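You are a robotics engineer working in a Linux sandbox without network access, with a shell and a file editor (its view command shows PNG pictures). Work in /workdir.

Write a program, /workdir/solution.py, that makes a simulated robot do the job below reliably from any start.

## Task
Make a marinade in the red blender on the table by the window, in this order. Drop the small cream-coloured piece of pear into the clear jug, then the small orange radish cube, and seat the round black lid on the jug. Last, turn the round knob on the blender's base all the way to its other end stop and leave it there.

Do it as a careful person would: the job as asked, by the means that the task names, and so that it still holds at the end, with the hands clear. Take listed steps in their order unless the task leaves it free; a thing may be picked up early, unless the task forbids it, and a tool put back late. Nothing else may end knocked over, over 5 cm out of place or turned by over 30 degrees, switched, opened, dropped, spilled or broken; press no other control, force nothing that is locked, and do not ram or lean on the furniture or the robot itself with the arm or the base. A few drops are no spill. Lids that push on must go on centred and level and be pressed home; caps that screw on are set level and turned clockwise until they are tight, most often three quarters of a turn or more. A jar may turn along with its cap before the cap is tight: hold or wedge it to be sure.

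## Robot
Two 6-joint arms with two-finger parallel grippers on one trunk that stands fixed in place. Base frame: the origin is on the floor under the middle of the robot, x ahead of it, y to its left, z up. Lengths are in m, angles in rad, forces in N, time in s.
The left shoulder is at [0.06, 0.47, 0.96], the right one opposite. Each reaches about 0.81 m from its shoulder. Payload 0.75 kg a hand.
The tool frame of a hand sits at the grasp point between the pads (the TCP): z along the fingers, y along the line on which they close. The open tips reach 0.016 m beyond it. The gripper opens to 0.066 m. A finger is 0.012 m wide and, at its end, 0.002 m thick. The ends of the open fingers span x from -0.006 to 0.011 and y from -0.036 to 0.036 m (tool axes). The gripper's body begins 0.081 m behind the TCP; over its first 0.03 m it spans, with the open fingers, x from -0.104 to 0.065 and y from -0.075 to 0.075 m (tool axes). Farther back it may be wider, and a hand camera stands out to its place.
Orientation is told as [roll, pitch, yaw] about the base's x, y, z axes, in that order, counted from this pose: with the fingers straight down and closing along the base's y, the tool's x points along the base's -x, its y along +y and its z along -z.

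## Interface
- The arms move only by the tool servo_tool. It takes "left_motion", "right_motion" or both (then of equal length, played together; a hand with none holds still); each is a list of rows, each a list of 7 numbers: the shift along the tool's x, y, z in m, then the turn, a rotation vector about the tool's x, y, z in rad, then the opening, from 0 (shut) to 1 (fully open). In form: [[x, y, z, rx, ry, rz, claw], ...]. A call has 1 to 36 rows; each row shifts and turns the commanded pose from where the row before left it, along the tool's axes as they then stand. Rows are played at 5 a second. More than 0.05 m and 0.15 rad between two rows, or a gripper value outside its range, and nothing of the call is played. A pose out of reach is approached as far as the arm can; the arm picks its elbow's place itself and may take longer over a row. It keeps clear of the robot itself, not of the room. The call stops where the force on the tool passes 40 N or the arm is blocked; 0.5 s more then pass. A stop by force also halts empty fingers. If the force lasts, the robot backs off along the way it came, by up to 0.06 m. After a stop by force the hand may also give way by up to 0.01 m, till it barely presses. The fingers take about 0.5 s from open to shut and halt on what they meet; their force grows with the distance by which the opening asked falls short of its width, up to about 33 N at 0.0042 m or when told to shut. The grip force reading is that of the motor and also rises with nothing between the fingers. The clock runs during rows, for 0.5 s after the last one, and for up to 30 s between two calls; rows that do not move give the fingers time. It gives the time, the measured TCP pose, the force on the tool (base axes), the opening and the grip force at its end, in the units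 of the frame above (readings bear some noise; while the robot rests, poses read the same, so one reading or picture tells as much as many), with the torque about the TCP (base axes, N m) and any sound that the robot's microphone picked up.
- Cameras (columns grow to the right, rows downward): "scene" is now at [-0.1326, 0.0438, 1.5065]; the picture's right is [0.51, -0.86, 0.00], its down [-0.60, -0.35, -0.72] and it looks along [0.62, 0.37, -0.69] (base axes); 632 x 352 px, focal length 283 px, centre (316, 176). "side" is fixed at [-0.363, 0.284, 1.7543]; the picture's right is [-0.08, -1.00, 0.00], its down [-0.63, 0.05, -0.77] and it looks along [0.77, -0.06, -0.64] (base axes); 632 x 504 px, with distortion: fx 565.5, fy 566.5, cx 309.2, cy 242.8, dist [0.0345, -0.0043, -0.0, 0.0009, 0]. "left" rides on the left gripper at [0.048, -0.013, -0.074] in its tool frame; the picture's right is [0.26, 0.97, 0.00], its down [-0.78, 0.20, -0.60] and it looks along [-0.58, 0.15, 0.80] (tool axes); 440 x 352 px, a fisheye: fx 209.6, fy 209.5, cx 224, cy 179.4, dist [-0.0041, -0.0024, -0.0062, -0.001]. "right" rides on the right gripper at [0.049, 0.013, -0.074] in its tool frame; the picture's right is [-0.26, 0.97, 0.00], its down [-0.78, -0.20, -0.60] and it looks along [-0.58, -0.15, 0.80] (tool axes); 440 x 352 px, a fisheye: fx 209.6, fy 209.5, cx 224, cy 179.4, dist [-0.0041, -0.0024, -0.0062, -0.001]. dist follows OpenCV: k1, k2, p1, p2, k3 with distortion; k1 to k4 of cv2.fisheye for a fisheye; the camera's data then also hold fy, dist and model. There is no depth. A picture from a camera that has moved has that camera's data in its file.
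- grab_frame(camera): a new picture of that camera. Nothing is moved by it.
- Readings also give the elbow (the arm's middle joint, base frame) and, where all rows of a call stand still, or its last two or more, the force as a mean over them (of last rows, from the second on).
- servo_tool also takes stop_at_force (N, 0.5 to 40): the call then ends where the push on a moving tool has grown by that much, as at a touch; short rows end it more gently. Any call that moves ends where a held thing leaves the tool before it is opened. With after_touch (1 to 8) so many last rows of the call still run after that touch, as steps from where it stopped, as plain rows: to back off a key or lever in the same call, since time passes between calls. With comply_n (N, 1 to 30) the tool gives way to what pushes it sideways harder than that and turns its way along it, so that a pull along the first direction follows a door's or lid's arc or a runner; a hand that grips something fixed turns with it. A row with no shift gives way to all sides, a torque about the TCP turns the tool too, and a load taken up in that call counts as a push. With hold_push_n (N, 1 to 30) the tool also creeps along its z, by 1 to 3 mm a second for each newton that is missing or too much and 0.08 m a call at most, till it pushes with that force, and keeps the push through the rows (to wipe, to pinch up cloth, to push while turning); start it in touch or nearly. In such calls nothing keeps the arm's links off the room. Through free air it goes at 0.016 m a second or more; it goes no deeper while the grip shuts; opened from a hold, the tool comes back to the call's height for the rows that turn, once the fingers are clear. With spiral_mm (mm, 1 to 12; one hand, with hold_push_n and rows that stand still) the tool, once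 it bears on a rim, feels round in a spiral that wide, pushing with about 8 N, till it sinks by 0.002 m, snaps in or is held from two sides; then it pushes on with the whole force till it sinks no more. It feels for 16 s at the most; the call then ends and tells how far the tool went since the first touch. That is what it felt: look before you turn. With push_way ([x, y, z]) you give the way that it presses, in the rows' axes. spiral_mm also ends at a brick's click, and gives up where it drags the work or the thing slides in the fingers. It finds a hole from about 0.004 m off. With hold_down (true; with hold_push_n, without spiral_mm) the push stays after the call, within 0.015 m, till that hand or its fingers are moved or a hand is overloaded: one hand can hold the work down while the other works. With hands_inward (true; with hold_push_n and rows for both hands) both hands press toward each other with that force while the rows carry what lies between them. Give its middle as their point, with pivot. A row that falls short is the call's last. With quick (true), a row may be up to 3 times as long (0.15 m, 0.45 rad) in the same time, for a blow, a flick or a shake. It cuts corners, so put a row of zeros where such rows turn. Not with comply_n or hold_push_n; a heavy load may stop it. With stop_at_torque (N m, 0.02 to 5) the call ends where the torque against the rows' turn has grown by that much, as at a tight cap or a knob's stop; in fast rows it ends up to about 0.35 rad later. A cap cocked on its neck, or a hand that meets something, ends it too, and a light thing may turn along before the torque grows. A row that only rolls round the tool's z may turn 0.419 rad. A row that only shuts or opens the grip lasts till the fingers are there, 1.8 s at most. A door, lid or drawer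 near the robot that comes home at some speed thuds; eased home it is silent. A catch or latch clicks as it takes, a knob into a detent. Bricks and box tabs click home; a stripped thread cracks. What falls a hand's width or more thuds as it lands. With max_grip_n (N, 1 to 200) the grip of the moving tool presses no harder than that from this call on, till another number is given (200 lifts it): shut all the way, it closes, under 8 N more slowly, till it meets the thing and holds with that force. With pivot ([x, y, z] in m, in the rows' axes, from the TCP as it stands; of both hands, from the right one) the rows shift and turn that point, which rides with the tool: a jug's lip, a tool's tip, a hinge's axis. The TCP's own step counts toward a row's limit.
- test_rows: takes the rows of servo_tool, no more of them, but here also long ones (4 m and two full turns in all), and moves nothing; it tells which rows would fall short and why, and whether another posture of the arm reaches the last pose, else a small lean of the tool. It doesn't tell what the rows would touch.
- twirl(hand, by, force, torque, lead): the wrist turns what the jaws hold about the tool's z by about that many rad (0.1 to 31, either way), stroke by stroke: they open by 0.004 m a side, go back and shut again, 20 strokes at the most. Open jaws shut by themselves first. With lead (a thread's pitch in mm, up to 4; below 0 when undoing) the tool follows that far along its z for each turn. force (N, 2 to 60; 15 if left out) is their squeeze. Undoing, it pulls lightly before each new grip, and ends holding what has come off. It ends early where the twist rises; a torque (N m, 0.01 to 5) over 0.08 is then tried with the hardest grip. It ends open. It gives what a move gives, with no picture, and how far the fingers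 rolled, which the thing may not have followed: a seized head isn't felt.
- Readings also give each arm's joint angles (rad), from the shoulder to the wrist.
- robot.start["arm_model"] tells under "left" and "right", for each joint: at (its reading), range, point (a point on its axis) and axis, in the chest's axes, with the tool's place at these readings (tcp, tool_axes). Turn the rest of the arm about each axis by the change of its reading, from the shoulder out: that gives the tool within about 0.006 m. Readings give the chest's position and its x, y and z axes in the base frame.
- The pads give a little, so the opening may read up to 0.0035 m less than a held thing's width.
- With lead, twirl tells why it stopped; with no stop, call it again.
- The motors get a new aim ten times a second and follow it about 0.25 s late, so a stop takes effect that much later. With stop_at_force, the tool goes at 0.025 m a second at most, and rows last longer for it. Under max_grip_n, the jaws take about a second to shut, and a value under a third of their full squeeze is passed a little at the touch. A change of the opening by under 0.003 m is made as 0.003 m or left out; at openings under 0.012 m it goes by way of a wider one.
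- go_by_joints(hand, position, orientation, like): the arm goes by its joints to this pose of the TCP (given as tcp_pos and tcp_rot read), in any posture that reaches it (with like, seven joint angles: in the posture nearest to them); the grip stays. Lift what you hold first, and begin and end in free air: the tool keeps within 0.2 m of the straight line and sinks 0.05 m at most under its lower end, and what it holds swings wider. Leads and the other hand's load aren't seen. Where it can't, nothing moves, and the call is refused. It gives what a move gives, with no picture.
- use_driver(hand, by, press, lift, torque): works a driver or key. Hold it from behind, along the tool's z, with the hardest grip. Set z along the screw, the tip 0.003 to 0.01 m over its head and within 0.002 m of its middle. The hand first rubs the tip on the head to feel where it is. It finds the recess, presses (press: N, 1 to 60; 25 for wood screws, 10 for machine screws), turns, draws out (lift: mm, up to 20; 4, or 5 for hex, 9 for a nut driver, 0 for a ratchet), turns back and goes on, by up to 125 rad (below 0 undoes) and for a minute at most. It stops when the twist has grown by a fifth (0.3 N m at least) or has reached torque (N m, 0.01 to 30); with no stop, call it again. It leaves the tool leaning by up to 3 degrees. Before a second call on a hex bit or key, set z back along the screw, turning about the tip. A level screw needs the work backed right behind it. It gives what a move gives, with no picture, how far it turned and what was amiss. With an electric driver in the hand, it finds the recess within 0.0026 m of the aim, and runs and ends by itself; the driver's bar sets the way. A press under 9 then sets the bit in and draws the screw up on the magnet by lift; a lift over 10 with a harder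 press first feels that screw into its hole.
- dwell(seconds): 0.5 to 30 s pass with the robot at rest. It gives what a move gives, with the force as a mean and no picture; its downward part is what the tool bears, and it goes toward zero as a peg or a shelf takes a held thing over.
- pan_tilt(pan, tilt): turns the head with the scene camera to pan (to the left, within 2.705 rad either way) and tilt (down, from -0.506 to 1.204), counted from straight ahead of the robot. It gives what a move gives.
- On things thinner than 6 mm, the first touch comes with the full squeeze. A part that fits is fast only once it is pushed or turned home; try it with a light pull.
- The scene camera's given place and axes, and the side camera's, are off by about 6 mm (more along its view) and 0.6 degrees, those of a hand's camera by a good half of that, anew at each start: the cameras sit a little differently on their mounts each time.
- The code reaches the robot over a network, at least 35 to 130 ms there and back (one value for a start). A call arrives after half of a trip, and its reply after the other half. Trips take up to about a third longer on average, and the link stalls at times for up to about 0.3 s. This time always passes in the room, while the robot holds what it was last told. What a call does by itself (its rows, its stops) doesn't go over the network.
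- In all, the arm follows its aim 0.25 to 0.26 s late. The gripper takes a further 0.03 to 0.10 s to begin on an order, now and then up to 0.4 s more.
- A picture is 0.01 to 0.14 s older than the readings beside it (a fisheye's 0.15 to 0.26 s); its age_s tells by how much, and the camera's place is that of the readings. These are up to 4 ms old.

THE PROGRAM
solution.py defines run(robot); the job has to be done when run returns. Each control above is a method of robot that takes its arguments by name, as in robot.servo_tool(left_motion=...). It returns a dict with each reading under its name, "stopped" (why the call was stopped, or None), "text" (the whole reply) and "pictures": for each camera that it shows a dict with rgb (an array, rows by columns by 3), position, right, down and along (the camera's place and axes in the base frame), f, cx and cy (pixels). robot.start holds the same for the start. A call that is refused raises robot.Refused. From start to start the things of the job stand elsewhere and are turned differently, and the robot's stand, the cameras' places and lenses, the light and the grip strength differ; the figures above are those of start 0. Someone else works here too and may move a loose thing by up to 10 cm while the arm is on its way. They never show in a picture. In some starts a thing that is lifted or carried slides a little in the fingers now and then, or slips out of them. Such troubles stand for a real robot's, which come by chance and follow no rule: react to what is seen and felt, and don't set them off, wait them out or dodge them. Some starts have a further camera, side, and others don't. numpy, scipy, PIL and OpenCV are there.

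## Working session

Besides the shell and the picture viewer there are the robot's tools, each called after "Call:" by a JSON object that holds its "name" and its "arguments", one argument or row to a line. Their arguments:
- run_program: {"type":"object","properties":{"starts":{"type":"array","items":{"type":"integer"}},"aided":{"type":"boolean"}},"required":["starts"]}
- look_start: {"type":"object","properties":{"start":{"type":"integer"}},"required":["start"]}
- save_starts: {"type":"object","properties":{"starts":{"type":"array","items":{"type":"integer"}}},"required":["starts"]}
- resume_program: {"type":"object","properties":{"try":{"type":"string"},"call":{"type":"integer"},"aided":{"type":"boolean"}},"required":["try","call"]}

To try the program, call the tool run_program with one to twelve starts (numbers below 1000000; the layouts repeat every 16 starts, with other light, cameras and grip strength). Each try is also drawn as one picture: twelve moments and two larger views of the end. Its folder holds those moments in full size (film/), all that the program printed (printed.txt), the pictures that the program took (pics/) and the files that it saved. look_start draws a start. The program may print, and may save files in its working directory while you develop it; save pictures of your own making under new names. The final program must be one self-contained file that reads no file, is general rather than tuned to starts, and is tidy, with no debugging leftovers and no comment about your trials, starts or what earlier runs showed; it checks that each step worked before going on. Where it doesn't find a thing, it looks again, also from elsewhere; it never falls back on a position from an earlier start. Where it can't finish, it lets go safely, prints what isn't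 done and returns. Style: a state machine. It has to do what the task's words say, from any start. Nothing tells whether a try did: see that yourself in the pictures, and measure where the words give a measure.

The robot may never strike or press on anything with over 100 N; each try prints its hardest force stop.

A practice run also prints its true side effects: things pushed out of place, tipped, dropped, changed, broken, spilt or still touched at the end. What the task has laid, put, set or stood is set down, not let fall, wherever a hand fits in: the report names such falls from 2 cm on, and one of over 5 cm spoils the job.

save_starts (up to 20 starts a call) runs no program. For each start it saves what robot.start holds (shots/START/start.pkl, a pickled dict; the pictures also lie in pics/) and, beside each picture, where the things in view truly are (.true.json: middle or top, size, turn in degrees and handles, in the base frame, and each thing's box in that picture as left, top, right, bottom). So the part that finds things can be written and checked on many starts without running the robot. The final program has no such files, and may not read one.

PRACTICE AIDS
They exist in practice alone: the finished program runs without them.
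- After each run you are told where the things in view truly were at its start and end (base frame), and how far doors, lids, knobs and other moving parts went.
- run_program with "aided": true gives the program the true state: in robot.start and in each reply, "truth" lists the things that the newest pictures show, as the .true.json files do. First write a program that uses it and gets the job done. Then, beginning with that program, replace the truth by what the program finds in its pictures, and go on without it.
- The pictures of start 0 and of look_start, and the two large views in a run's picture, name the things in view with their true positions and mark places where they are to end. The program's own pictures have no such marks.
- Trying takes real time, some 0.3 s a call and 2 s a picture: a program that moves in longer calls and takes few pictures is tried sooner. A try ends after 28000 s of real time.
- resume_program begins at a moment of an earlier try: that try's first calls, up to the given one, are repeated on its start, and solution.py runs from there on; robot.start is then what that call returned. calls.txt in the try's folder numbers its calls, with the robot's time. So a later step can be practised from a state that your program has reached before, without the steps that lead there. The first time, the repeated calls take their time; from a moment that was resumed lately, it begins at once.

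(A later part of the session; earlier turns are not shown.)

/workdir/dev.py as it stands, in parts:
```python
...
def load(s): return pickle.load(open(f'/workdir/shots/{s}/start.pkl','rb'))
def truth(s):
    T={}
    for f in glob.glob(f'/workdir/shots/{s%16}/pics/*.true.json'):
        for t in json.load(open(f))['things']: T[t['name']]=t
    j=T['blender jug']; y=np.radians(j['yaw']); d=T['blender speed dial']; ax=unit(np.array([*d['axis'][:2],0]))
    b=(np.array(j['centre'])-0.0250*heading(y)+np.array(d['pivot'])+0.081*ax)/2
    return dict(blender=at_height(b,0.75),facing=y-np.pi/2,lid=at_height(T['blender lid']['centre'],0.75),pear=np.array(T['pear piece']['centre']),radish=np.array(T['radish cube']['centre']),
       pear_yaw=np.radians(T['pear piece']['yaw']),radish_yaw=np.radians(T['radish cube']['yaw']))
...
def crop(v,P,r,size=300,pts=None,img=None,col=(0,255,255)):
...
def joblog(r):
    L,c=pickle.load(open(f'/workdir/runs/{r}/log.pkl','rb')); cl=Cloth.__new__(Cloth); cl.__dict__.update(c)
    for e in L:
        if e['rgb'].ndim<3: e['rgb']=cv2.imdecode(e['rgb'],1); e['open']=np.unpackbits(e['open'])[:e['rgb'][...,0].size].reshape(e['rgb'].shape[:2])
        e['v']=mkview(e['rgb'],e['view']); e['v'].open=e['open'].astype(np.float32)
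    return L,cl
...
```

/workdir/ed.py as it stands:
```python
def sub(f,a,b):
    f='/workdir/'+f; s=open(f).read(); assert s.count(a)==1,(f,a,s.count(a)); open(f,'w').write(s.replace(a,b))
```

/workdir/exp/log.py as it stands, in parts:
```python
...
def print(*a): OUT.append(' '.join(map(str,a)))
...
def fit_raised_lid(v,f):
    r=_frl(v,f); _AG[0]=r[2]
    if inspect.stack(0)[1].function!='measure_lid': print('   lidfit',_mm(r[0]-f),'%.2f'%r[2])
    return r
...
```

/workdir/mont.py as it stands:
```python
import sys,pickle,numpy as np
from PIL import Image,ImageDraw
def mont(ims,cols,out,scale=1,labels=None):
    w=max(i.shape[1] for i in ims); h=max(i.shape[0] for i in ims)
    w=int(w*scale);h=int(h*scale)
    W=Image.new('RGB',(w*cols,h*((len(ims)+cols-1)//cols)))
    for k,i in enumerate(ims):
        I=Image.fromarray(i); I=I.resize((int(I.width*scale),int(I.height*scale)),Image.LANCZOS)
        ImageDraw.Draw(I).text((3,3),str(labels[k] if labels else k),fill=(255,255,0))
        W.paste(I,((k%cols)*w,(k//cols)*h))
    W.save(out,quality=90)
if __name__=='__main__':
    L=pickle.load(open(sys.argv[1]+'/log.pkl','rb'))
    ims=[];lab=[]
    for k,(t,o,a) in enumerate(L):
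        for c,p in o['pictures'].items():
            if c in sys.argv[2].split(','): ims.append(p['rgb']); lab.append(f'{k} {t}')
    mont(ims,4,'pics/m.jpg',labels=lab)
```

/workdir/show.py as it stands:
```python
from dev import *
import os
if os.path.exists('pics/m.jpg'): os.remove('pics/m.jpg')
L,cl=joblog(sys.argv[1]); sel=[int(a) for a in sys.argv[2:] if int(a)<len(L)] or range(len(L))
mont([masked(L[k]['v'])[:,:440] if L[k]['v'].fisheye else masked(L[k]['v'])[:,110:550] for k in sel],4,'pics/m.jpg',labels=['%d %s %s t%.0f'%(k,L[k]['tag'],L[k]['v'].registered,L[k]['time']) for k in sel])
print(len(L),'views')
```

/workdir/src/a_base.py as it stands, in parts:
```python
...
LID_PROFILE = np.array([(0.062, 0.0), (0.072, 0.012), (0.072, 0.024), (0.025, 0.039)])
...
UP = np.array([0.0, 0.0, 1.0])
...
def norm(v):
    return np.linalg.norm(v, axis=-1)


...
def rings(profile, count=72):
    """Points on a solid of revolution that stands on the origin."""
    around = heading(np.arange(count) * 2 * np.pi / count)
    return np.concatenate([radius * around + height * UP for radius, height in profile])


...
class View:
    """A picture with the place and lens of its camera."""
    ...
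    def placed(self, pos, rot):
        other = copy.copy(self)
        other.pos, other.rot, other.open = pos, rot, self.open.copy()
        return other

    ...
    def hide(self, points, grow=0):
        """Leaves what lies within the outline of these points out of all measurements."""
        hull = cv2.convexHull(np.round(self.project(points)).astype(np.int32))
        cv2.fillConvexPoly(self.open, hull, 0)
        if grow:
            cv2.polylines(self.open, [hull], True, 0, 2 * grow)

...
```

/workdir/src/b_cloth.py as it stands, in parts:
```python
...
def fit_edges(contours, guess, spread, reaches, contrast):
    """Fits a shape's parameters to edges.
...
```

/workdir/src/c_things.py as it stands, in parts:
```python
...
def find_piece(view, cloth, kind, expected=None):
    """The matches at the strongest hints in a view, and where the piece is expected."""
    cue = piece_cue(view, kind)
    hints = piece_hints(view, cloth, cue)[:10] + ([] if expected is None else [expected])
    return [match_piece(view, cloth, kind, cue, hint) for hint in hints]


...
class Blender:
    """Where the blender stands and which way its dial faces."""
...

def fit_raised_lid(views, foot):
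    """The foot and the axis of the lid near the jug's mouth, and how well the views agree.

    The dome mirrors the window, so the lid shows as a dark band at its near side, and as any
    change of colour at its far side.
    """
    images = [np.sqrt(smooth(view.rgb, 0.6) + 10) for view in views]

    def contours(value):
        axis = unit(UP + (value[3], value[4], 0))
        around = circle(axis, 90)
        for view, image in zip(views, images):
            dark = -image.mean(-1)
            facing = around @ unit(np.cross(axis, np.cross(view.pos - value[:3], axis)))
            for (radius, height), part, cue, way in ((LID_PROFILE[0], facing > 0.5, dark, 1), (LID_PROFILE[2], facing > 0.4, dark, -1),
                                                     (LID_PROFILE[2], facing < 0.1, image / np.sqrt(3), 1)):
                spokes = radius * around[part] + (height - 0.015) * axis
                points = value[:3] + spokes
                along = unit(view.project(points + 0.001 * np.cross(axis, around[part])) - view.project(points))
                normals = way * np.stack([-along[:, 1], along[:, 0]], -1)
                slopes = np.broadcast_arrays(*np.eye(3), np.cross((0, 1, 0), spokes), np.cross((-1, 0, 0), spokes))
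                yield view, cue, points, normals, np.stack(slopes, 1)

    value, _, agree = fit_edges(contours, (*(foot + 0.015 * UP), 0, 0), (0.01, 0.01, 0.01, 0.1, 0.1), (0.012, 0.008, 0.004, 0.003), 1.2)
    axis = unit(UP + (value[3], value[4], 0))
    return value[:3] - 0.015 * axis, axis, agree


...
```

```bash
cd /workdir; sed -n 8,40p runs/019_start14/log.txt | cut -c1-150; grep -h -B4 -A2 '!!' runs/019_start1/log.txt | cut -c1-330; grep warmth runs/019_*/log.txt | sed 's/runs.019_//;s/.log.txt: *warmth//' | tr '\n' ';'; echo; for r in runs/019_*; do echo $r $(grep -E '^   dial|click' $r/log.txt | sed 's/ *dial //;s/ clarity /@/;s/.*click/*/' | tr '\n' ' '); done; python3 - <<'E'
from dev import *
import glob,os
for r in sorted(glob.glob('runs/019_*')):
    L,cl=joblog(os.path.basename(r))
    print(r[9:],[(e['step'],[v for k,v in t.items() if k in('value','at','turned_to','joint','position')]) for e in L for t in e['truth'] or [] if t['name']=='blender drive' and e['step'] in([],['dial'])][-2:])
E
```

```text
drop_piece [pear] t47 v9 c25 left
   ~ 49.3 heard: thud
   warmth n261 41.1
find [radish] t49 v12 c30 left
   see radish at [363.2, 26.8] [(1.0, [1.0, -2.0]), (1.0, [1.0, -2.0])]
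pick_piece [radish] t56 v14 c34 left
   see radish at [364.2, 24.9] []
find [radish] t65 v15 c38 left
   see radish at [319.3, -23.9] []
   see radish at [316.2, 117.0] []
   see radish at [313.1, 257.9] []
   see radish at [454.0, 260.9] []
   see radish at [594.9, 264.0] []
   see radish at [591.8, 404.9] []
   see radish at [588.7, 545.8] []
   see radish at [585.7, 686.6] []
   see radish at [444.8, 683.6] []
   see radish at [447.9, 542.7] []
   see radish at [450.9, 401.8] []
   see radish at [310.1, 398.7] []
   see radish at [307.0, 539.6] []
   see radish at [303.9, 680.5] []
   see radish at [460.2, -20.8] []
   see radish at [601.1, -17.7] []
   warmth n261 0.8
The radish doesn't show.
give_up [radish] t187 v36 c105 right
finish [radish] t190 v36 c107 right
Not done: drop the radish into the jug; seat the lid on the jug; turn the knob to its other end stop
cpu 29 calls 110 blender ([475.1, 124.2], np.float64(181.4))
   press short [0.5, -0.1, 0.9] F [-9.8, 2.0, 9.9]
   grip 0.0494 tilt 60
carry_lid [lid] t114 v23 c80 left
align_lid [lid] t124 v24 c84 left
   !! stopped servo_tool stopped in row 1 (left hand): the force on the tool passed its limit at 40 N (the readings are from after the stop); the commanded pose is now the measured one 124.9
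   in hand: rel mouth [-0.0, 0.3, 29.7] lean [-0.  -0.1] held [32.0, -0.0, 26.5] tilt 60.3 elbow 0.68
   lid rel mouth [1.1, -0.4, 29.5] rel guess [1.1, -0.7, -0.2] lean 0.7 cams 2 agree 0.78 F [9.5, -9.3, 7.7]
start1 n261 31.8;start1 n261 58.7;start10 n261 21.5;start10 n261 50.4;start11 n261 36.9;start11 n261 33.8;start12 n261 28.0;start12 n261 26.3;start13 n261 21.2;start13 n261 19.5;start14 n261 41.1;start14 n261 0.8;start15 n261 46.3;start15 n261 73.7;start19 n261 38.0;start19 n261 56.2;start22 n261 37.8;start22 n261 61.7;start23 n261 29.2;start23 n261 50.6;start24 n261 28.8;start24 n261 43.5;start9 n261 13.4;start9 n261 13.2;start9 n261 52.2;
runs/019_start1 -1@0.83 -2@0.83 NOTES.md an1.py an2.py an3.py build.py cam.py cloth.py cloth0.py dev.py ed.py exp fake.py mkdata.py mont.py pics runs shots show.py show_truth.py solution.py src src_draft1 start0 t_b.py t_b2.py t_b3.py t_base.py t_body.py t_dbg.py t_err.py t_g.py t_geo.py t_geo2.py t_h.py t_i.py t_j.py t_k.py t_l.py t_lag.py t_lay.py t_m.py t_n.py t_o.py t_p.py t_p2.py t_p3.py t_p4.py t_p5.py t_prof.py t_q.py t_r.py t_reg.py t_reg2.py t_reg3.py 63@0.65 NOTES.md an1.py an2.py an3.py build.py cam.py cloth.py cloth0.py dev.py ed.py exp fake.py mkdata.py mont.py pics runs shots show.py show_truth.py solution.py src src_draft1 start0 t_b.py t_b2.py t_b3.py t_base.py t_body.py t_dbg.py t_err.py t_g.py t_geo.py t_geo2.py t_h.py t_i.py t_j.py t_k.py t_l.py t_lag.py t_lay.py t_m.py t_n.py t_o.py t_p.py t_p2.py t_p3.py t_p4.py t_p5.py t_prof.py t_q.py t_r.py t_reg.py t_reg2.py t_reg3.py 120@0.80 120@0.73
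runs/019_start10 0@0.69 2@0.69 NOTES.md an1.py an2.py an3.py build.py cam.py cloth.py cloth0.py dev.py ed.py exp fake.py mkdata.py mont.py pics runs shots show.py show_truth.py solution.py src src_draft1 start0 t_b.py t_b2.py t_b3.py t_base.py t_body.py t_dbg.py t_err.py t_g.py t_geo.py t_geo2.py t_h.py t_i.py t_j.py t_k.py t_l.py t_lag.py t_lay.py t_m.py t_n.py t_o.py t_p.py t_p2.py t_p3.py t_p4.py t_p5.py t_prof.py t_q.py t_r.py t_reg.py t_reg2.py t_reg3.py 70@0.72 NOTES.md an1.py an2.py an3.py build.py cam.py cloth.py cloth0.py dev.py ed.py exp fake.py mkdata.py mont.py pics runs shots show.py show_truth.py solution.py src src_draft1 start0 t_b.py t_b2.py t_b3.py t_base.py t_body.py t_dbg.py t_err.py t_g.py t_geo.py t_geo2.py t_h.py t_i.py t_j.py t_k.py t_l.py t_lag.py t_lay.py t_m.py t_n.py t_o.py t_p.py t_p2.py t_p3.py t_p4.py t_p5.py t_prof.py t_q.py t_r.py t_reg.py t_reg2.py t_reg3.py 119@0.76 122@0.66
runs/019_start11 -3@0.64 -6@0.56 NOTES.md an1.py an2.py an3.py build.py cam.py cloth.py cloth0.py dev.py ed.py exp fake.py mkdata.py mont.py pics runs shots show.py show_truth.py solution.py src src_draft1 start0 t_b.py t_b2.py t_b3.py t_base.py t_body.py t_dbg.py t_err.py t_g.py t_geo.py t_geo2.py t_h.py t_i.py t_j.py t_k.py t_l.py t_lag.py t_lay.py t_m.py t_n.py t_o.py t_p.py t_p2.py t_p3.py t_p4.py t_p5.py t_prof.py t_q.py t_r.py t_reg.py t_reg2.py t_reg3.py 66@0.63 NOTES.md an1.py an2.py an3.py build.py cam.py cloth.py cloth0.py dev.py ed.py exp fake.py mkdata.py mont.py pics runs shots show.py show_truth.py solution.py src src_draft1 start0 t_b.py t_b2.py t_b3.py t_base.py t_body.py t_dbg.py t_err.py t_g.py t_geo.py t_geo2.py t_h.py t_i.py t_j.py t_k.py t_l.py t_lag.py t_lay.py t_m.py t_n.py t_o.py t_p.py t_p2.py t_p3.py t_p4.py t_p5.py t_prof.py t_q.py t_r.py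 t_reg.py t_reg2.py t_reg3.py 121@0.75 118@0.56
runs/019_start12 5@0.64 4@0.72 NOTES.md an1.py an2.py an3.py build.py cam.py cloth.py cloth0.py dev.py ed.py exp fake.py mkdata.py mont.py pics runs shots show.py show_truth.py solution.py src src_draft1 start0 t_b.py t_b2.py t_b3.py t_base.py t_body.py t_dbg.py t_err.py t_g.py t_geo.py t_geo2.py t_h.py t_i.py t_j.py t_k.py t_l.py t_lag.py t_lay.py t_m.py t_n.py t_o.py t_p.py t_p2.py t_p3.py t_p4.py t_p5.py t_prof.py t_q.py t_r.py t_reg.py t_reg2.py t_reg3.py 61@0.82 108@0.73 NOTES.md an1.py an2.py an3.py build.py cam.py cloth.py cloth0.py dev.py ed.py exp fake.py mkdata.py mont.py pics runs shots show.py show_truth.py solution.py src src_draft1 start0 t_b.py t_b2.py t_b3.py t_base.py t_body.py t_dbg.py t_err.py t_g.py t_geo.py t_geo2.py t_h.py t_i.py t_j.py t_k.py t_l.py t_lag.py t_lay.py t_m.py t_n.py t_o.py t_p.py t_p2.py t_p3.py t_p4.py t_p5.py t_prof.py t_q.py t_r.py t_reg.py t_reg2.py t_reg3.py 119@0.86 119@0.81
runs/019_start13 -0@0.68 -0@0.70 NOTES.md an1.py an2.py an3.py build.py cam.py cloth.py cloth0.py dev.py ed.py exp fake.py mkdata.py mont.py pics runs shots show.py show_truth.py solution.py src src_draft1 start0 t_b.py t_b2.py t_b3.py t_base.py t_body.py t_dbg.py t_err.py t_g.py t_geo.py t_geo2.py t_h.py t_i.py t_j.py t_k.py t_l.py t_lag.py t_lay.py t_m.py t_n.py t_o.py t_p.py t_p2.py t_p3.py t_p4.py t_p5.py t_prof.py t_q.py t_r.py t_reg.py t_reg2.py t_reg3.py 58@0.71 NOTES.md an1.py an2.py an3.py build.py cam.py cloth.py cloth0.py dev.py ed.py exp fake.py mkdata.py mont.py pics runs shots show.py show_truth.py solution.py src src_draft1 start0 t_b.py t_b2.py t_b3.py t_base.py t_body.py t_dbg.py t_err.py t_g.py t_geo.py t_geo2.py t_h.py t_i.py t_j.py t_k.py t_l.py t_lag.py t_lay.py t_m.py t_n.py t_o.py t_p.py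 t_p2.py t_p3.py t_p4.py t_p5.py t_prof.py t_q.py t_r.py t_reg.py t_reg2.py t_reg3.py 120@0.67 119@0.70
runs/019_start14
runs/019_start15 4@0.66 2@0.69 24@0.57 NOTES.md an1.py an2.py an3.py build.py cam.py cloth.py cloth0.py dev.py ed.py exp fake.py mkdata.py mont.py pics runs shots show.py show_truth.py solution.py src src_draft1 start0 t_b.py t_b2.py t_b3.py t_base.py t_body.py t_dbg.py t_err.py t_g.py t_geo.py t_geo2.py t_h.py t_i.py t_j.py t_k.py t_l.py t_lag.py t_lay.py t_m.py t_n.py t_o.py t_p.py t_p2.py t_p3.py t_p4.py t_p5.py t_prof.py t_q.py t_r.py t_reg.py t_reg2.py t_reg3.py 51@0.52 94@0.41 NOTES.md an1.py an2.py an3.py build.py cam.py cloth.py cloth0.py dev.py ed.py exp fake.py mkdata.py mont.py pics runs shots show.py show_truth.py solution.py src src_draft1 start0 t_b.py t_b2.py t_b3.py t_base.py t_body.py t_dbg.py t_err.py t_g.py t_geo.py t_geo2.py t_h.py t_i.py t_j.py t_k.py t_l.py t_lag.py t_lay.py t_m.py t_n.py t_o.py t_p.py t_p2.py t_p3.py t_p4.py t_p5.py t_prof.py t_q.py t_r.py t_reg.py t_reg2.py t_reg3.py 125@0.65 124@0.33
runs/019_start19 1@0.79 1@0.76 NOTES.md an1.py an2.py an3.py build.py cam.py cloth.py cloth0.py dev.py ed.py exp fake.py mkdata.py mont.py pics runs shots show.py show_truth.py solution.py src src_draft1 start0 t_b.py t_b2.py t_b3.py t_base.py t_body.py t_dbg.py t_err.py t_g.py t_geo.py t_geo2.py t_h.py t_i.py t_j.py t_k.py t_l.py t_lag.py t_lay.py t_m.py t_n.py t_o.py t_p.py t_p2.py t_p3.py t_p4.py t_p5.py t_prof.py t_q.py t_r.py t_reg.py t_reg2.py t_reg3.py 60@0.74 NOTES.md an1.py an2.py an3.py build.py cam.py cloth.py cloth0.py dev.py ed.py exp fake.py mkdata.py mont.py pics runs shots show.py show_truth.py solution.py src src_draft1 start0 t_b.py t_b2.py t_b3.py t_base.py t_body.py t_dbg.py t_err.py t_g.py t_geo.py t_geo2.py t_h.py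 t_i.py t_j.py t_k.py t_l.py t_lag.py t_lay.py t_m.py t_n.py t_o.py t_p.py t_p2.py t_p3.py t_p4.py t_p5.py t_prof.py t_q.py t_r.py t_reg.py t_reg2.py t_reg3.py 121@0.79 119@0.74
runs/019_start22 3@0.65 1@0.69 39@0.65 NOTES.md an1.py an2.py an3.py build.py cam.py cloth.py cloth0.py dev.py ed.py exp fake.py mkdata.py mont.py pics runs shots show.py show_truth.py solution.py src src_draft1 start0 t_b.py t_b2.py t_b3.py t_base.py t_body.py t_dbg.py t_err.py t_g.py t_geo.py t_geo2.py t_h.py t_i.py t_j.py t_k.py t_l.py t_lag.py t_lay.py t_m.py t_n.py t_o.py t_p.py t_p2.py t_p3.py t_p4.py t_p5.py t_prof.py t_q.py t_r.py t_reg.py t_reg2.py t_reg3.py 74@0.78 NOTES.md an1.py an2.py an3.py build.py cam.py cloth.py cloth0.py dev.py ed.py exp fake.py mkdata.py mont.py pics runs shots show.py show_truth.py solution.py src src_draft1 start0 t_b.py t_b2.py t_b3.py t_base.py t_body.py t_dbg.py t_err.py t_g.py t_geo.py t_geo2.py t_h.py t_i.py t_j.py t_k.py t_l.py t_lag.py t_lay.py t_m.py t_n.py t_o.py t_p.py t_p2.py t_p3.py t_p4.py t_p5.py t_prof.py t_q.py t_r.py t_reg.py t_reg2.py t_reg3.py 120@0.84 122@0.78 117@0.70
runs/019_start23 1@0.71 1@0.71 NOTES.md an1.py an2.py an3.py build.py cam.py cloth.py cloth0.py dev.py ed.py exp fake.py mkdata.py mont.py pics runs shots show.py show_truth.py solution.py src src_draft1 start0 t_b.py t_b2.py t_b3.py t_base.py t_body.py t_dbg.py t_err.py t_g.py t_geo.py t_geo2.py t_h.py t_i.py t_j.py t_k.py t_l.py t_lag.py t_lay.py t_m.py t_n.py t_o.py t_p.py t_p2.py t_p3.py t_p4.py t_p5.py t_prof.py t_q.py t_r.py t_reg.py t_reg2.py t_reg3.py 62@0.77 NOTES.md an1.py an2.py an3.py build.py cam.py cloth.py cloth0.py dev.py ed.py exp fake.py mkdata.py mont.py pics runs shots show.py show_truth.py solution.py src src_draft1 start0 t_b.py t_b2.py t_b3.py t_base.py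 t_body.py t_dbg.py t_err.py t_g.py t_geo.py t_geo2.py t_h.py t_i.py t_j.py t_k.py t_l.py t_lag.py t_lay.py t_m.py t_n.py t_o.py t_p.py t_p2.py t_p3.py t_p4.py t_p5.py t_prof.py t_q.py t_r.py t_reg.py t_reg2.py t_reg3.py 120@0.72 123@0.70
runs/019_start24 -1@0.84 -1@0.84 NOTES.md an1.py an2.py an3.py build.py cam.py cloth.py cloth0.py dev.py ed.py exp fake.py mkdata.py mont.py pics runs shots show.py show_truth.py solution.py src src_draft1 start0 t_b.py t_b2.py t_b3.py t_base.py t_body.py t_dbg.py t_err.py t_g.py t_geo.py t_geo2.py t_h.py t_i.py t_j.py t_k.py t_l.py t_lag.py t_lay.py t_m.py t_n.py t_o.py t_p.py t_p2.py t_p3.py t_p4.py t_p5.py t_prof.py t_q.py t_r.py t_reg.py t_reg2.py t_reg3.py 68@0.80 NOTES.md an1.py an2.py an3.py build.py cam.py cloth.py cloth0.py dev.py ed.py exp fake.py mkdata.py mont.py pics runs shots show.py show_truth.py solution.py src src_draft1 start0 t_b.py t_b2.py t_b3.py t_base.py t_body.py t_dbg.py t_err.py t_g.py t_geo.py t_geo2.py t_h.py t_i.py t_j.py t_k.py t_l.py t_lag.py t_lay.py t_m.py t_n.py t_o.py t_p.py t_p2.py t_p3.py t_p4.py t_p5.py t_prof.py t_q.py t_r.py t_reg.py t_reg2.py t_reg3.py NOTES.md an1.py an2.py an3.py build.py cam.py cloth.py cloth0.py dev.py ed.py exp fake.py mkdata.py mont.py pics runs shots show.py show_truth.py solution.py src src_draft1 start0 t_b.py t_b2.py t_b3.py t_base.py t_body.py t_dbg.py t_err.py t_g.py t_geo.py t_geo2.py t_h.py t_i.py t_j.py t_k.py t_l.py t_lag.py t_lay.py t_m.py t_n.py t_o.py t_p.py t_p2.py t_p3.py t_p4.py t_p5.py t_prof.py t_q.py t_r.py t_reg.py t_reg2.py t_reg3.py 120@0.79 121@0.80
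runs/019_start9 -1@0.80 -0@0.87 NOTES.md an1.py an2.py an3.py build.py cam.py cloth.py cloth0.py dev.py ed.py exp fake.py mkdata.py mont.py pics runs shots show.py show_truth.py solution.py src src_draft1 start0 t_b.py t_b2.py t_b3.py t_base.py t_body.py t_dbg.py t_err.py t_g.py t_geo.py t_geo2.py t_h.py t_i.py t_j.py t_k.py t_l.py t_lag.py t_lay.py t_m.py t_n.py t_o.py t_p.py t_p2.py t_p3.py t_p4.py t_p5.py t_prof.py t_q.py t_r.py t_reg.py t_reg2.py t_reg3.py 59@0.70 NOTES.md an1.py an2.py an3.py build.py cam.py cloth.py cloth0.py dev.py ed.py exp fake.py mkdata.py mont.py pics runs shots show.py show_truth.py solution.py src src_draft1 start0 t_b.py t_b2.py t_b3.py t_base.py t_body.py t_dbg.py t_err.py t_g.py t_geo.py t_geo2.py t_h.py t_i.py t_j.py t_k.py t_l.py t_lag.py t_lay.py t_m.py t_n.py t_o.py t_p.py t_p2.py t_p3.py t_p4.py t_p5.py t_prof.py t_q.py t_r.py t_reg.py t_reg2.py t_reg3.py 119@0.86 121@0.86
start1 []
start10 []
start11 []
start12 []
start13 []
start14 []
start15 []
start19 []
start22 []
start23 [(['dial'], []), ([], [])]
start24 [(['dial'], []), ([], [])]
start9 [(['dial'], []), ([], [])]
```

```bash
cd /workdir; python3 - <<'E'
from dev import *
L,cl=joblog('019_start14')
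for i in (12,13,14,15,16,17):
    e=L[i]; B=Blender(*e['blender']); v=e['v'].placed(e['v'].pos,e['v'].rot); B.hide(v)
    m=sorted(find_piece(v,cl,'radish',np.array([0.3642,0.0249,0.76])),key=likeliest)[0]
    print(i,e['tag'],{k:(round(float(x[0]),2),x[1][:2]) for k,x in e['found'].items()},round(float(m.score),2),m.centre,[t['centre'] for t in e['truth'] if 'radish' in t['name']])
E
python3 show.py 019_start14 13 14 15 16 17 18
```

```text
12 scene find {'lid': (1.0, array([0.4781, 0.3464]))} 0.44 [0.3632 0.0268 0.76  ] [[0.36, 0.032, 0.76]]
13 left find {'lid': (0.88, array([0.4746, 0.3439]))} 1.01 [0.3642 0.0249 0.76  ] [[0.36, 0.032, 0.76]]
14 left pick_piece {'lid': (0.88, array([0.4746, 0.3439])), 'radish': (1.0, array([0.3642, 0.0249]))} 0.31 [0.3541 0.0269 0.76  ] [[0.36, 0.032, 0.76]]
15 scene find {'lid': (0.88, array([0.4746, 0.3439])), 'radish': (1.0, array([0.3642, 0.0249]))} 0.0 [0.3508 0.4598 0.76  ] [[0.36, 0.032, 0.76]]
16 left find {'lid': (0.88, array([0.4746, 0.3439]))} -0.0 [0.347  0.0226 0.76  ] [[0.36, 0.032, 0.76]]
17 left find {'lid': (0.88, array([0.4746, 0.3439]))} -0.0 [0.364  0.0248 0.76  ] [[0.36, 0.032, 0.76]]
36 views
```

View /workdir/pics/m.jpg

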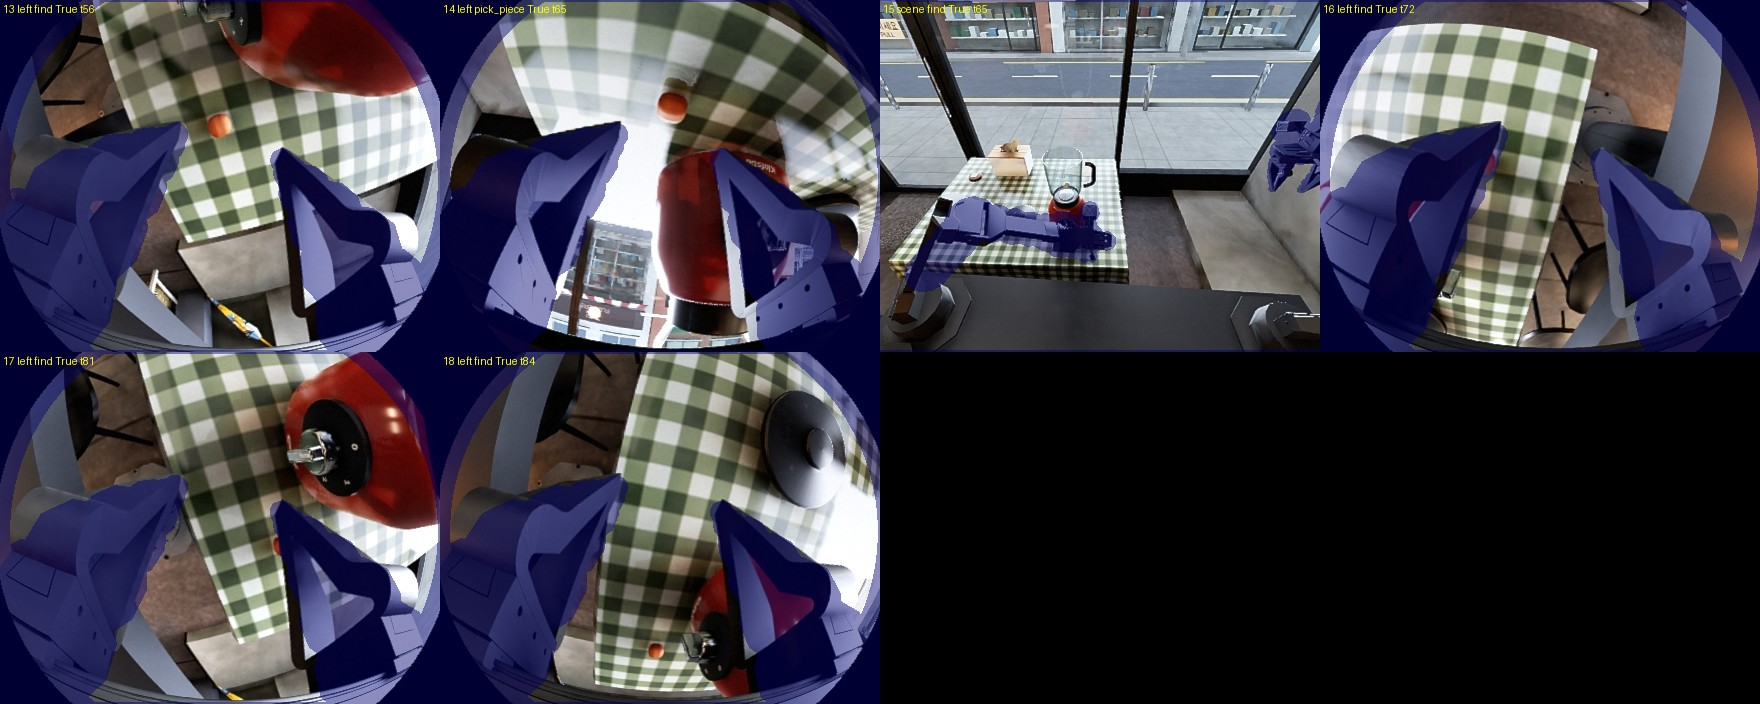

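```bash
cd /workdir && cat > t_q.py <<'E'
from dev import *
import os
mm=lambda v:(np.asarray(v)*1000).round(1)
for r in sorted(glob.glob('runs/'+sys.argv[1]+'*')):
    r=os.path.basename(r); L,cl=joblog(r); s=int(r.split('start')[1]); T=truth(s)
    I=[i for i,e in enumerate(L) if e['tag']=='scene measure_lid' and e['stack'][1]=='align_lid']
    if not I: continue
    i=I[-1]; e=L[i]; c=np.array({x['name']:x for x in e['truth']}['blender lid']['centre']); tl={x['name']:x for x in e['truth']}['blender lid']['tilt']
    true=c-0.020*UP-T['blender']-0.355*UP; mouth=e['blender'][0]+0.355*UP
    (p,R),w=e['arms'][e['arm']]; kin=p+R@e['held']
    V=[x['v'] for x in (L[i-1],e) if x['v'].registered]
    f,a,g=fit_raised_lid(V,kin)
    txt=[l.split('F')[0].strip() for l in open(f'runs/{r}/log.txt').read().split('press_lid')[1].split('reach_dial')[0].splitlines()[1:]]
    print(r[9:].rjust(3),'true',mm(true),tl,'kin err',mm(kin-mouth-true),'vis err',mm(f-mouth-true),'%.2f'%g,len(V),'|',' '.join(t.split('[')[1].split(']')[0].split(',')[2] for t in txt if t.startswith(('press','in hand','lid rel'))),txt[-1].split('lean')[1])
E
python3 t_q.py 019
```

```text
  1 true [ 0.  -1.7  4. ] 0 kin err [0.1 1.1 0.2] vis err [1.6 0.5 0.3] 0.74 2 |  2.8  14.4  -11.4  -9.9  -12.4  0.8 cams 2 agree 0.69
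 10 true [2.1 0.1 3. ] 0 kin err [-2.6 -0.3  0.5] vis err [1.2 0.9 1. ] 0.78 2 |  3.2  13.8  -12.7  -12.0  -12.5  0.8 cams 2 agree 0.75
 11 true [6.1 0.1 4. ] 0 kin err [-5.1  1.1  0.4] vis err [1.4 0.6 0.2] 0.61 2 |  2.7  14.5  -12.3  -11.4  -12.8  0.8 cams 2 agree 0.65
 12 true [ 3.6 -2.9  2. ] 1 kin err [-2.2 -3.2  1.4] vis err [ 2.3 -3.2 -0.5] 0.48 2 |  3.8  14.9  -11.2  -12.4  -12.9  1.6 cams 2 agree 0.61
 13 true [ 1.3 -1.1  5. ] 0 kin err [-2.8  0.4  0.3] vis err [1.  0.1 0.9] 0.70 2 |  3.7  13.9  -12.9  -12.0  -12.1  0.3 cams 2 agree 0.67
 15 true [-0.2  2.   3. ] 0 kin err [ 0.  -0.5  1.4] vis err [ 4.4 -7.5  0.4] 0.54 2 |  3.2  14.7  -12.9  -11.7  -11.6  0.7 cams 2 agree 0.68
 19 true [ 4.8 -1.1  3. ] 0 kin err [-3.9  0.6  0.4] vis err [1.5 1.4 1. ] 0.56 2 |  3.3  14.4  -12.3  -11.9  -11.8  0.5 cams 2 agree 0.62
 22 true [-1.3  1.5  5. ] 0 kin err [ 1.2 -2.4 -0.3] vis err [ 2.9 -2.9 -0.1] 0.66 2 |  2.4  13.5  -12.5  -12.0  -12.8  0.3 cams 2 agree 0.69
 23 true [3.  0.4 3. ] 0 kin err [-3.2 -0.1  1.4] vis err [1.1 0.5 0.3] 0.77 2 |  3.9  15.1  -11.3  -12.2  -12.6  0.7 cams 2 agree 0.76
 24 true [ 3.8 -2.8  4. ] 0 kin err [-5.   2.3  0.5] vis err [ 1.7  2.5 -0.5] 0.75 2 |  3.9  14.8  -12.5  -12.6  -13.3  0.6 cams 2 agree 0.77
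  9 true [-0.5 -1.   3. ] 0 kin err [-1.1  0.5  0.6] vis err [1.2 0.6 0.2] 0.59 2 |  2.9  14.6  -12.3  -12.6  -11.7  0.9 cams 2 agree 0.60
```

```bash
cd /workdir && cat > t_s.py <<'E'
from dev import *
import os
D=[]
for r in sorted(glob.glob('runs/019*'))+['runs/017_start6']:
    r=os.path.basename(r); L,cl=joblog(r); s=int(r.split('start')[1]); T=truth(s)
    for i in [i for i,e in enumerate(L) if e['tag']=='scene measure_lid' and e['stack'][1]=='align_lid'][:3]:
        e=L[i]; c=np.array({x['name']:x for x in e['truth']}['blender lid']['centre'])
        (p,R),w=e['arms'][e['arm']]
        D.append(dict(s=s,true=c-0.020*UP-T['blender']+e['blender'][0],kin=p+R@e['held'],V=[dict(x['v'].__dict__,rgb=x['rgb']) for x in (L[i-1],e)],B=e['blender']))
pickle.dump(D,open('/tmp/hover.pkl','wb'))
ims=[];lab=[]
for s in (11,12,15,22):
    d=[d for d in D if d['s']==s][1]
    for vd in d['V']:
        v=View.__new__(View); v.__dict__.update(vd); v.rgb=v.rgb.astype(np.float32)
        ims.append(crop(v,d['true'],0.11,420,pts=np.vstack([d['true']+rings(LID_PROFILE[[0,2]],24)]))); lab.append(str(s))
mont(ims,4,'pics/m.jpg',labels=lab)
E
python3 t_s.py
```

```text
(no output)
```

View /workdir/pics/m.jpg

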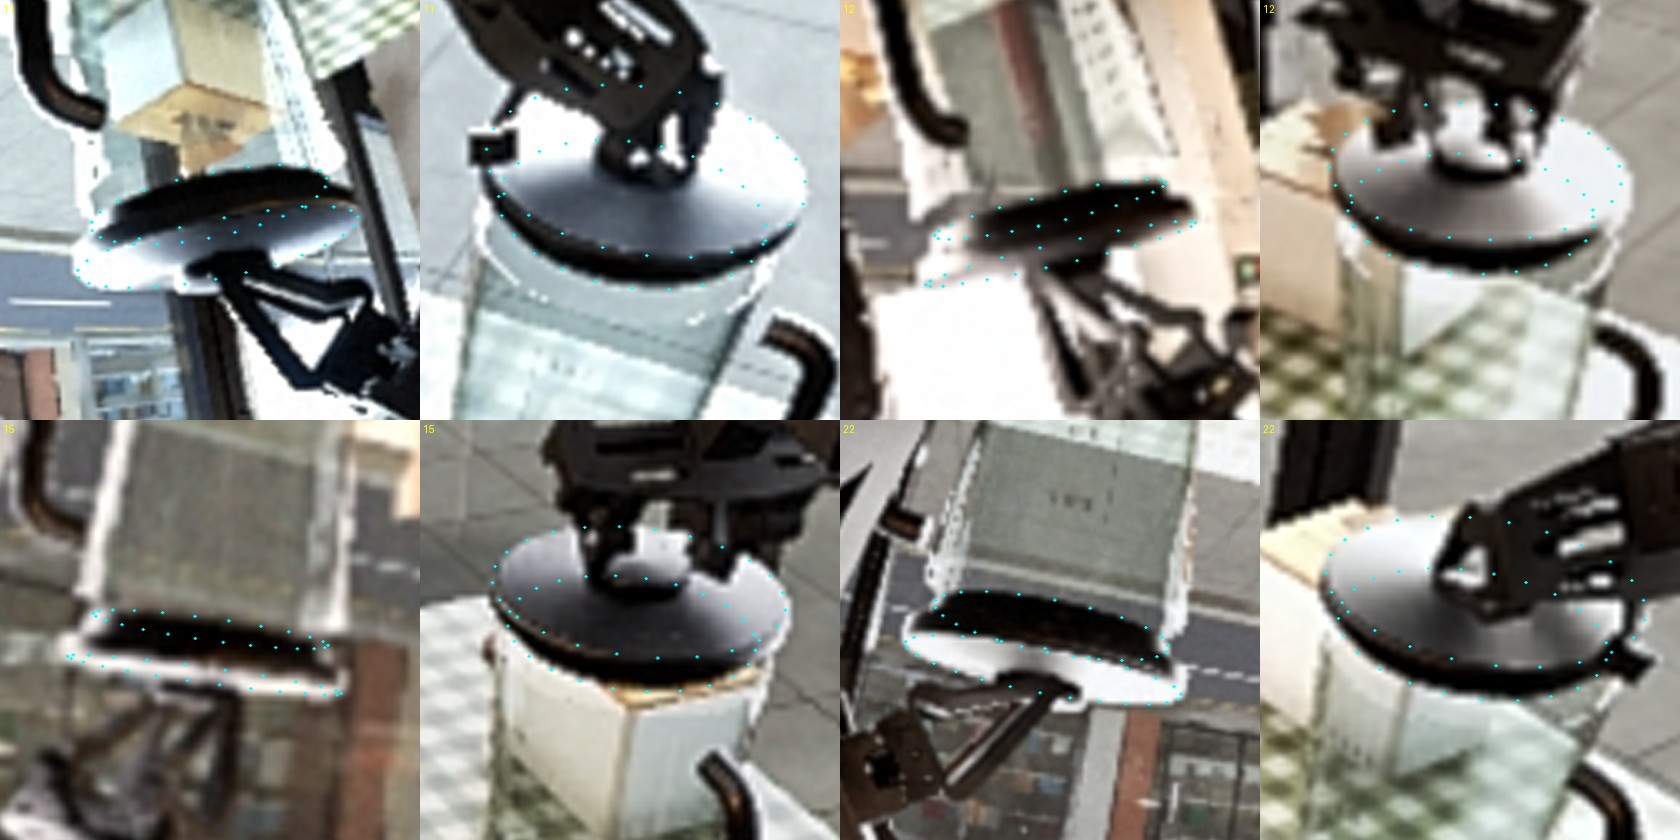

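```bash
cd /workdir && python3 - <<'E'
from ed import sub
sub('src/c_things.py','''def fit_raised_lid(views, foot):
    """The foot and the axis of the lid near the jug's mouth, and how well the views agree.
''','''def fit_raised_lid(views, foot, doubt=0.01):
    """The foot and the axis of the lid near this foot, and how well these views from the side agree.
''')
sub('src/c_things.py','''    value, _, agree = fit_edges(contours, (*(foot + 0.015 * UP), 0, 0), (0.01, 0.01, 0.01, 0.1, 0.1), (0.012, 0.008, 0.004, 0.003), 1.2)''',
'''    spread, reaches = doubt * np.array([1, 1, 1, 10, 10]), np.linspace(0.003 + doubt, 0.003, 4)
    value, _, agree = fit_edges(contours, (*(foot + 0.015 * UP), 0, 0), spread, reaches, 1.2)''')
E
cat > t_t.py <<'E'
from dev import *
D=pickle.load(open('/tmp/hover.pkl','rb'))
for d in D:
    V=[]
    for vd in d['V']:
        v=View.__new__(View); v.__dict__.update(vd); v.rgb=v.rgb.astype(np.float32); V.append(v)
    d['v']=V
D=[d for k,d in enumerate(D) if d['s']!=6 or k==len(D)-3]
K=np.array([d['kin']-d['true'] for d in D])[:,:2]*1000
for doubt in (0.01,0.004,0.002,0.001):
    R=[fit_raised_lid(d['v'],d['kin'],doubt) for d in D]
    E=np.array([r[0]-d['true'] for r,d in zip(R,D)])[:,:2]*1000
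    print(doubt,'mean',E.mean(0).round(1),'agree min %.2f'%min(r[2] for r in R),' '.join('w%.1f rms %.1f max %.1f |'%(w,np.sqrt((norm(K+w*(E-K))**2).mean()),norm(K+w*(E-K)).max()) for w in (0,0.4,0.5,0.6,0.8,1)))
    if doubt==0.002: print([(d['s'],e.round(0).tolist()) for d,e in zip(D,E)])
E
python3 t_t.py
```

```text
0.01 mean [ 2.  -0.2] agree min 0.46 w0.0 rms 3.3 max 6.0 | w0.4 rms 2.3 max 4.2 | w0.5 rms 2.2 max 4.8 | w0.6 rms 2.3 max 5.6 | w0.8 rms 2.7 max 7.3 | w1.0 rms 3.3 max 9.1 |
0.004 mean [ 0.8 -0.3] agree min 0.44 w0.0 rms 3.3 max 6.0 | w0.4 rms 2.4 max 4.1 | w0.5 rms 2.3 max 3.7 | w0.6 rms 2.2 max 4.1 | w0.8 rms 2.1 max 5.1 | w1.0 rms 2.4 max 6.2 |
0.002 mean [-0.4 -0.6] agree min 0.43 w0.0 rms 3.3 max 6.0 | w0.4 rms 2.7 max 4.9 | w0.5 rms 2.5 max 4.6 | w0.6 rms 2.4 max 4.3 | w0.8 rms 2.2 max 3.8 | w1.0 rms 2.0 max 3.7 |
[(1, [0.0, 0.0]), (1, [1.0, 0.0]), (1, [1.0, 0.0]), (10, [0.0, 1.0]), (10, [-0.0, 1.0]), (10, [-0.0, 0.0]), (11, [-2.0, -0.0]), (11, [-2.0, -0.0]), (11, [-2.0, -0.0]), (12, [-2.0, -3.0]), (12, [0.0, -3.0]), (12, [-1.0, -3.0]), (13, [-1.0, 0.0]), (13, [0.0, 0.0]), (13, [-0.0, -0.0]), (15, [-1.0, -1.0]), (15, [-1.0, -2.0]), (15, [0.0, -2.0]), (19, [-2.0, -0.0]), (19, [-1.0, -0.0]), (19, [-2.0, 0.0]), (22, [2.0, -3.0]), (22, [3.0, -2.0]), (22, [2.0, -3.0]), (23, [-2.0, -1.0]), (23, [-1.0, -1.0]), (23, [-1.0, -0.0]), (24, [-3.0, 2.0]), (24, [-0.0, 1.0]), (24, [-0.0, 2.0]), (9, [-0.0, -0.0]), (9, [-2.0, -0.0]), (9, [-0.0, 0.0]), (6, [2.0, -2.0])]
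0.001 mean [-1.3 -0.5] agree min 0.46 w0.0 rms 3.3 max 6.0 | w0.4 rms 3.0 max 5.4 | w0.5 rms 2.9 max 5.3 | w0.6 rms 2.8 max 5.2 | w0.8 rms 2.7 max 4.9 | w1.0 rms 2.5 max 4.6 |
```

```bash
cd /workdir; grep -A7 -m1 '^pick_lid \[' runs/019_start24/log.txt | cut -c1-140; sed -n 2,9p runs/019_start13/log.txt | cut -c1-140; cat > moves.py <<'E'
from dev import *
import os
for r in sorted(glob.glob('runs/'+sys.argv[1]+'*')):
    r=os.path.basename(r); L,cl=joblog(r); last={}; out=[]
    for i,e in enumerate(L):
        for t in e['truth'] or []:
            n=t['name']
            if n in('pear piece','radish cube','blender lid','blender jug'):
                c=np.array(t['centre'])
                if n in last and norm(c-last[n][0])>0.004 and (c[2]<0.8 or n=='blender jug'): out.append('%s %.0fmm v%d(%s)->v%d(%s)'%(n,1000*norm(c-last[n][0]),last[n][1],L[last[n][1]]['tag'],i,e['tag']))
                last[n]=c,i
    if out: print(r,out)
E
python3 moves.py 019
```

```text
pick_lid [lid] t92 v21 c66 left
   lidfit [-0.8, -0.9, -0.6] 0.72
   press short [1.9, 0.8, 1.4] F [-10.5, -1.2, 5.2]
   grip 0.0 tilt 35
pick_lid: the fingers have missed the lid's handle
recover [lid] t104 v23 c75 left
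   lidfit [-2.5, 0.4, -10.3] 0.32
find [lid] t117 v24 c83 left
find [pear] t32 v5 c18 left
   see pear at [319.8, 188.8] [(0.96, [-0.2, 0.9]), (0.95, [-0.2, 0.9])]
pick_piece [pear] t42 v7 c25 left
   see pear at [319.6, 189.7] []
find [pear] t52 v8 c30 left
   see pear at [284.2, 276.0] []
   see pear at [425.1, 275.4] []
   see pear at [566.0, 274.8] []
019_start22 ['blender lid 380mm v26(scene update_blender)->v27(scene find)']
019_start24 ['blender lid 62mm v22(scene pick_lid)->v23(scene recover)']
```

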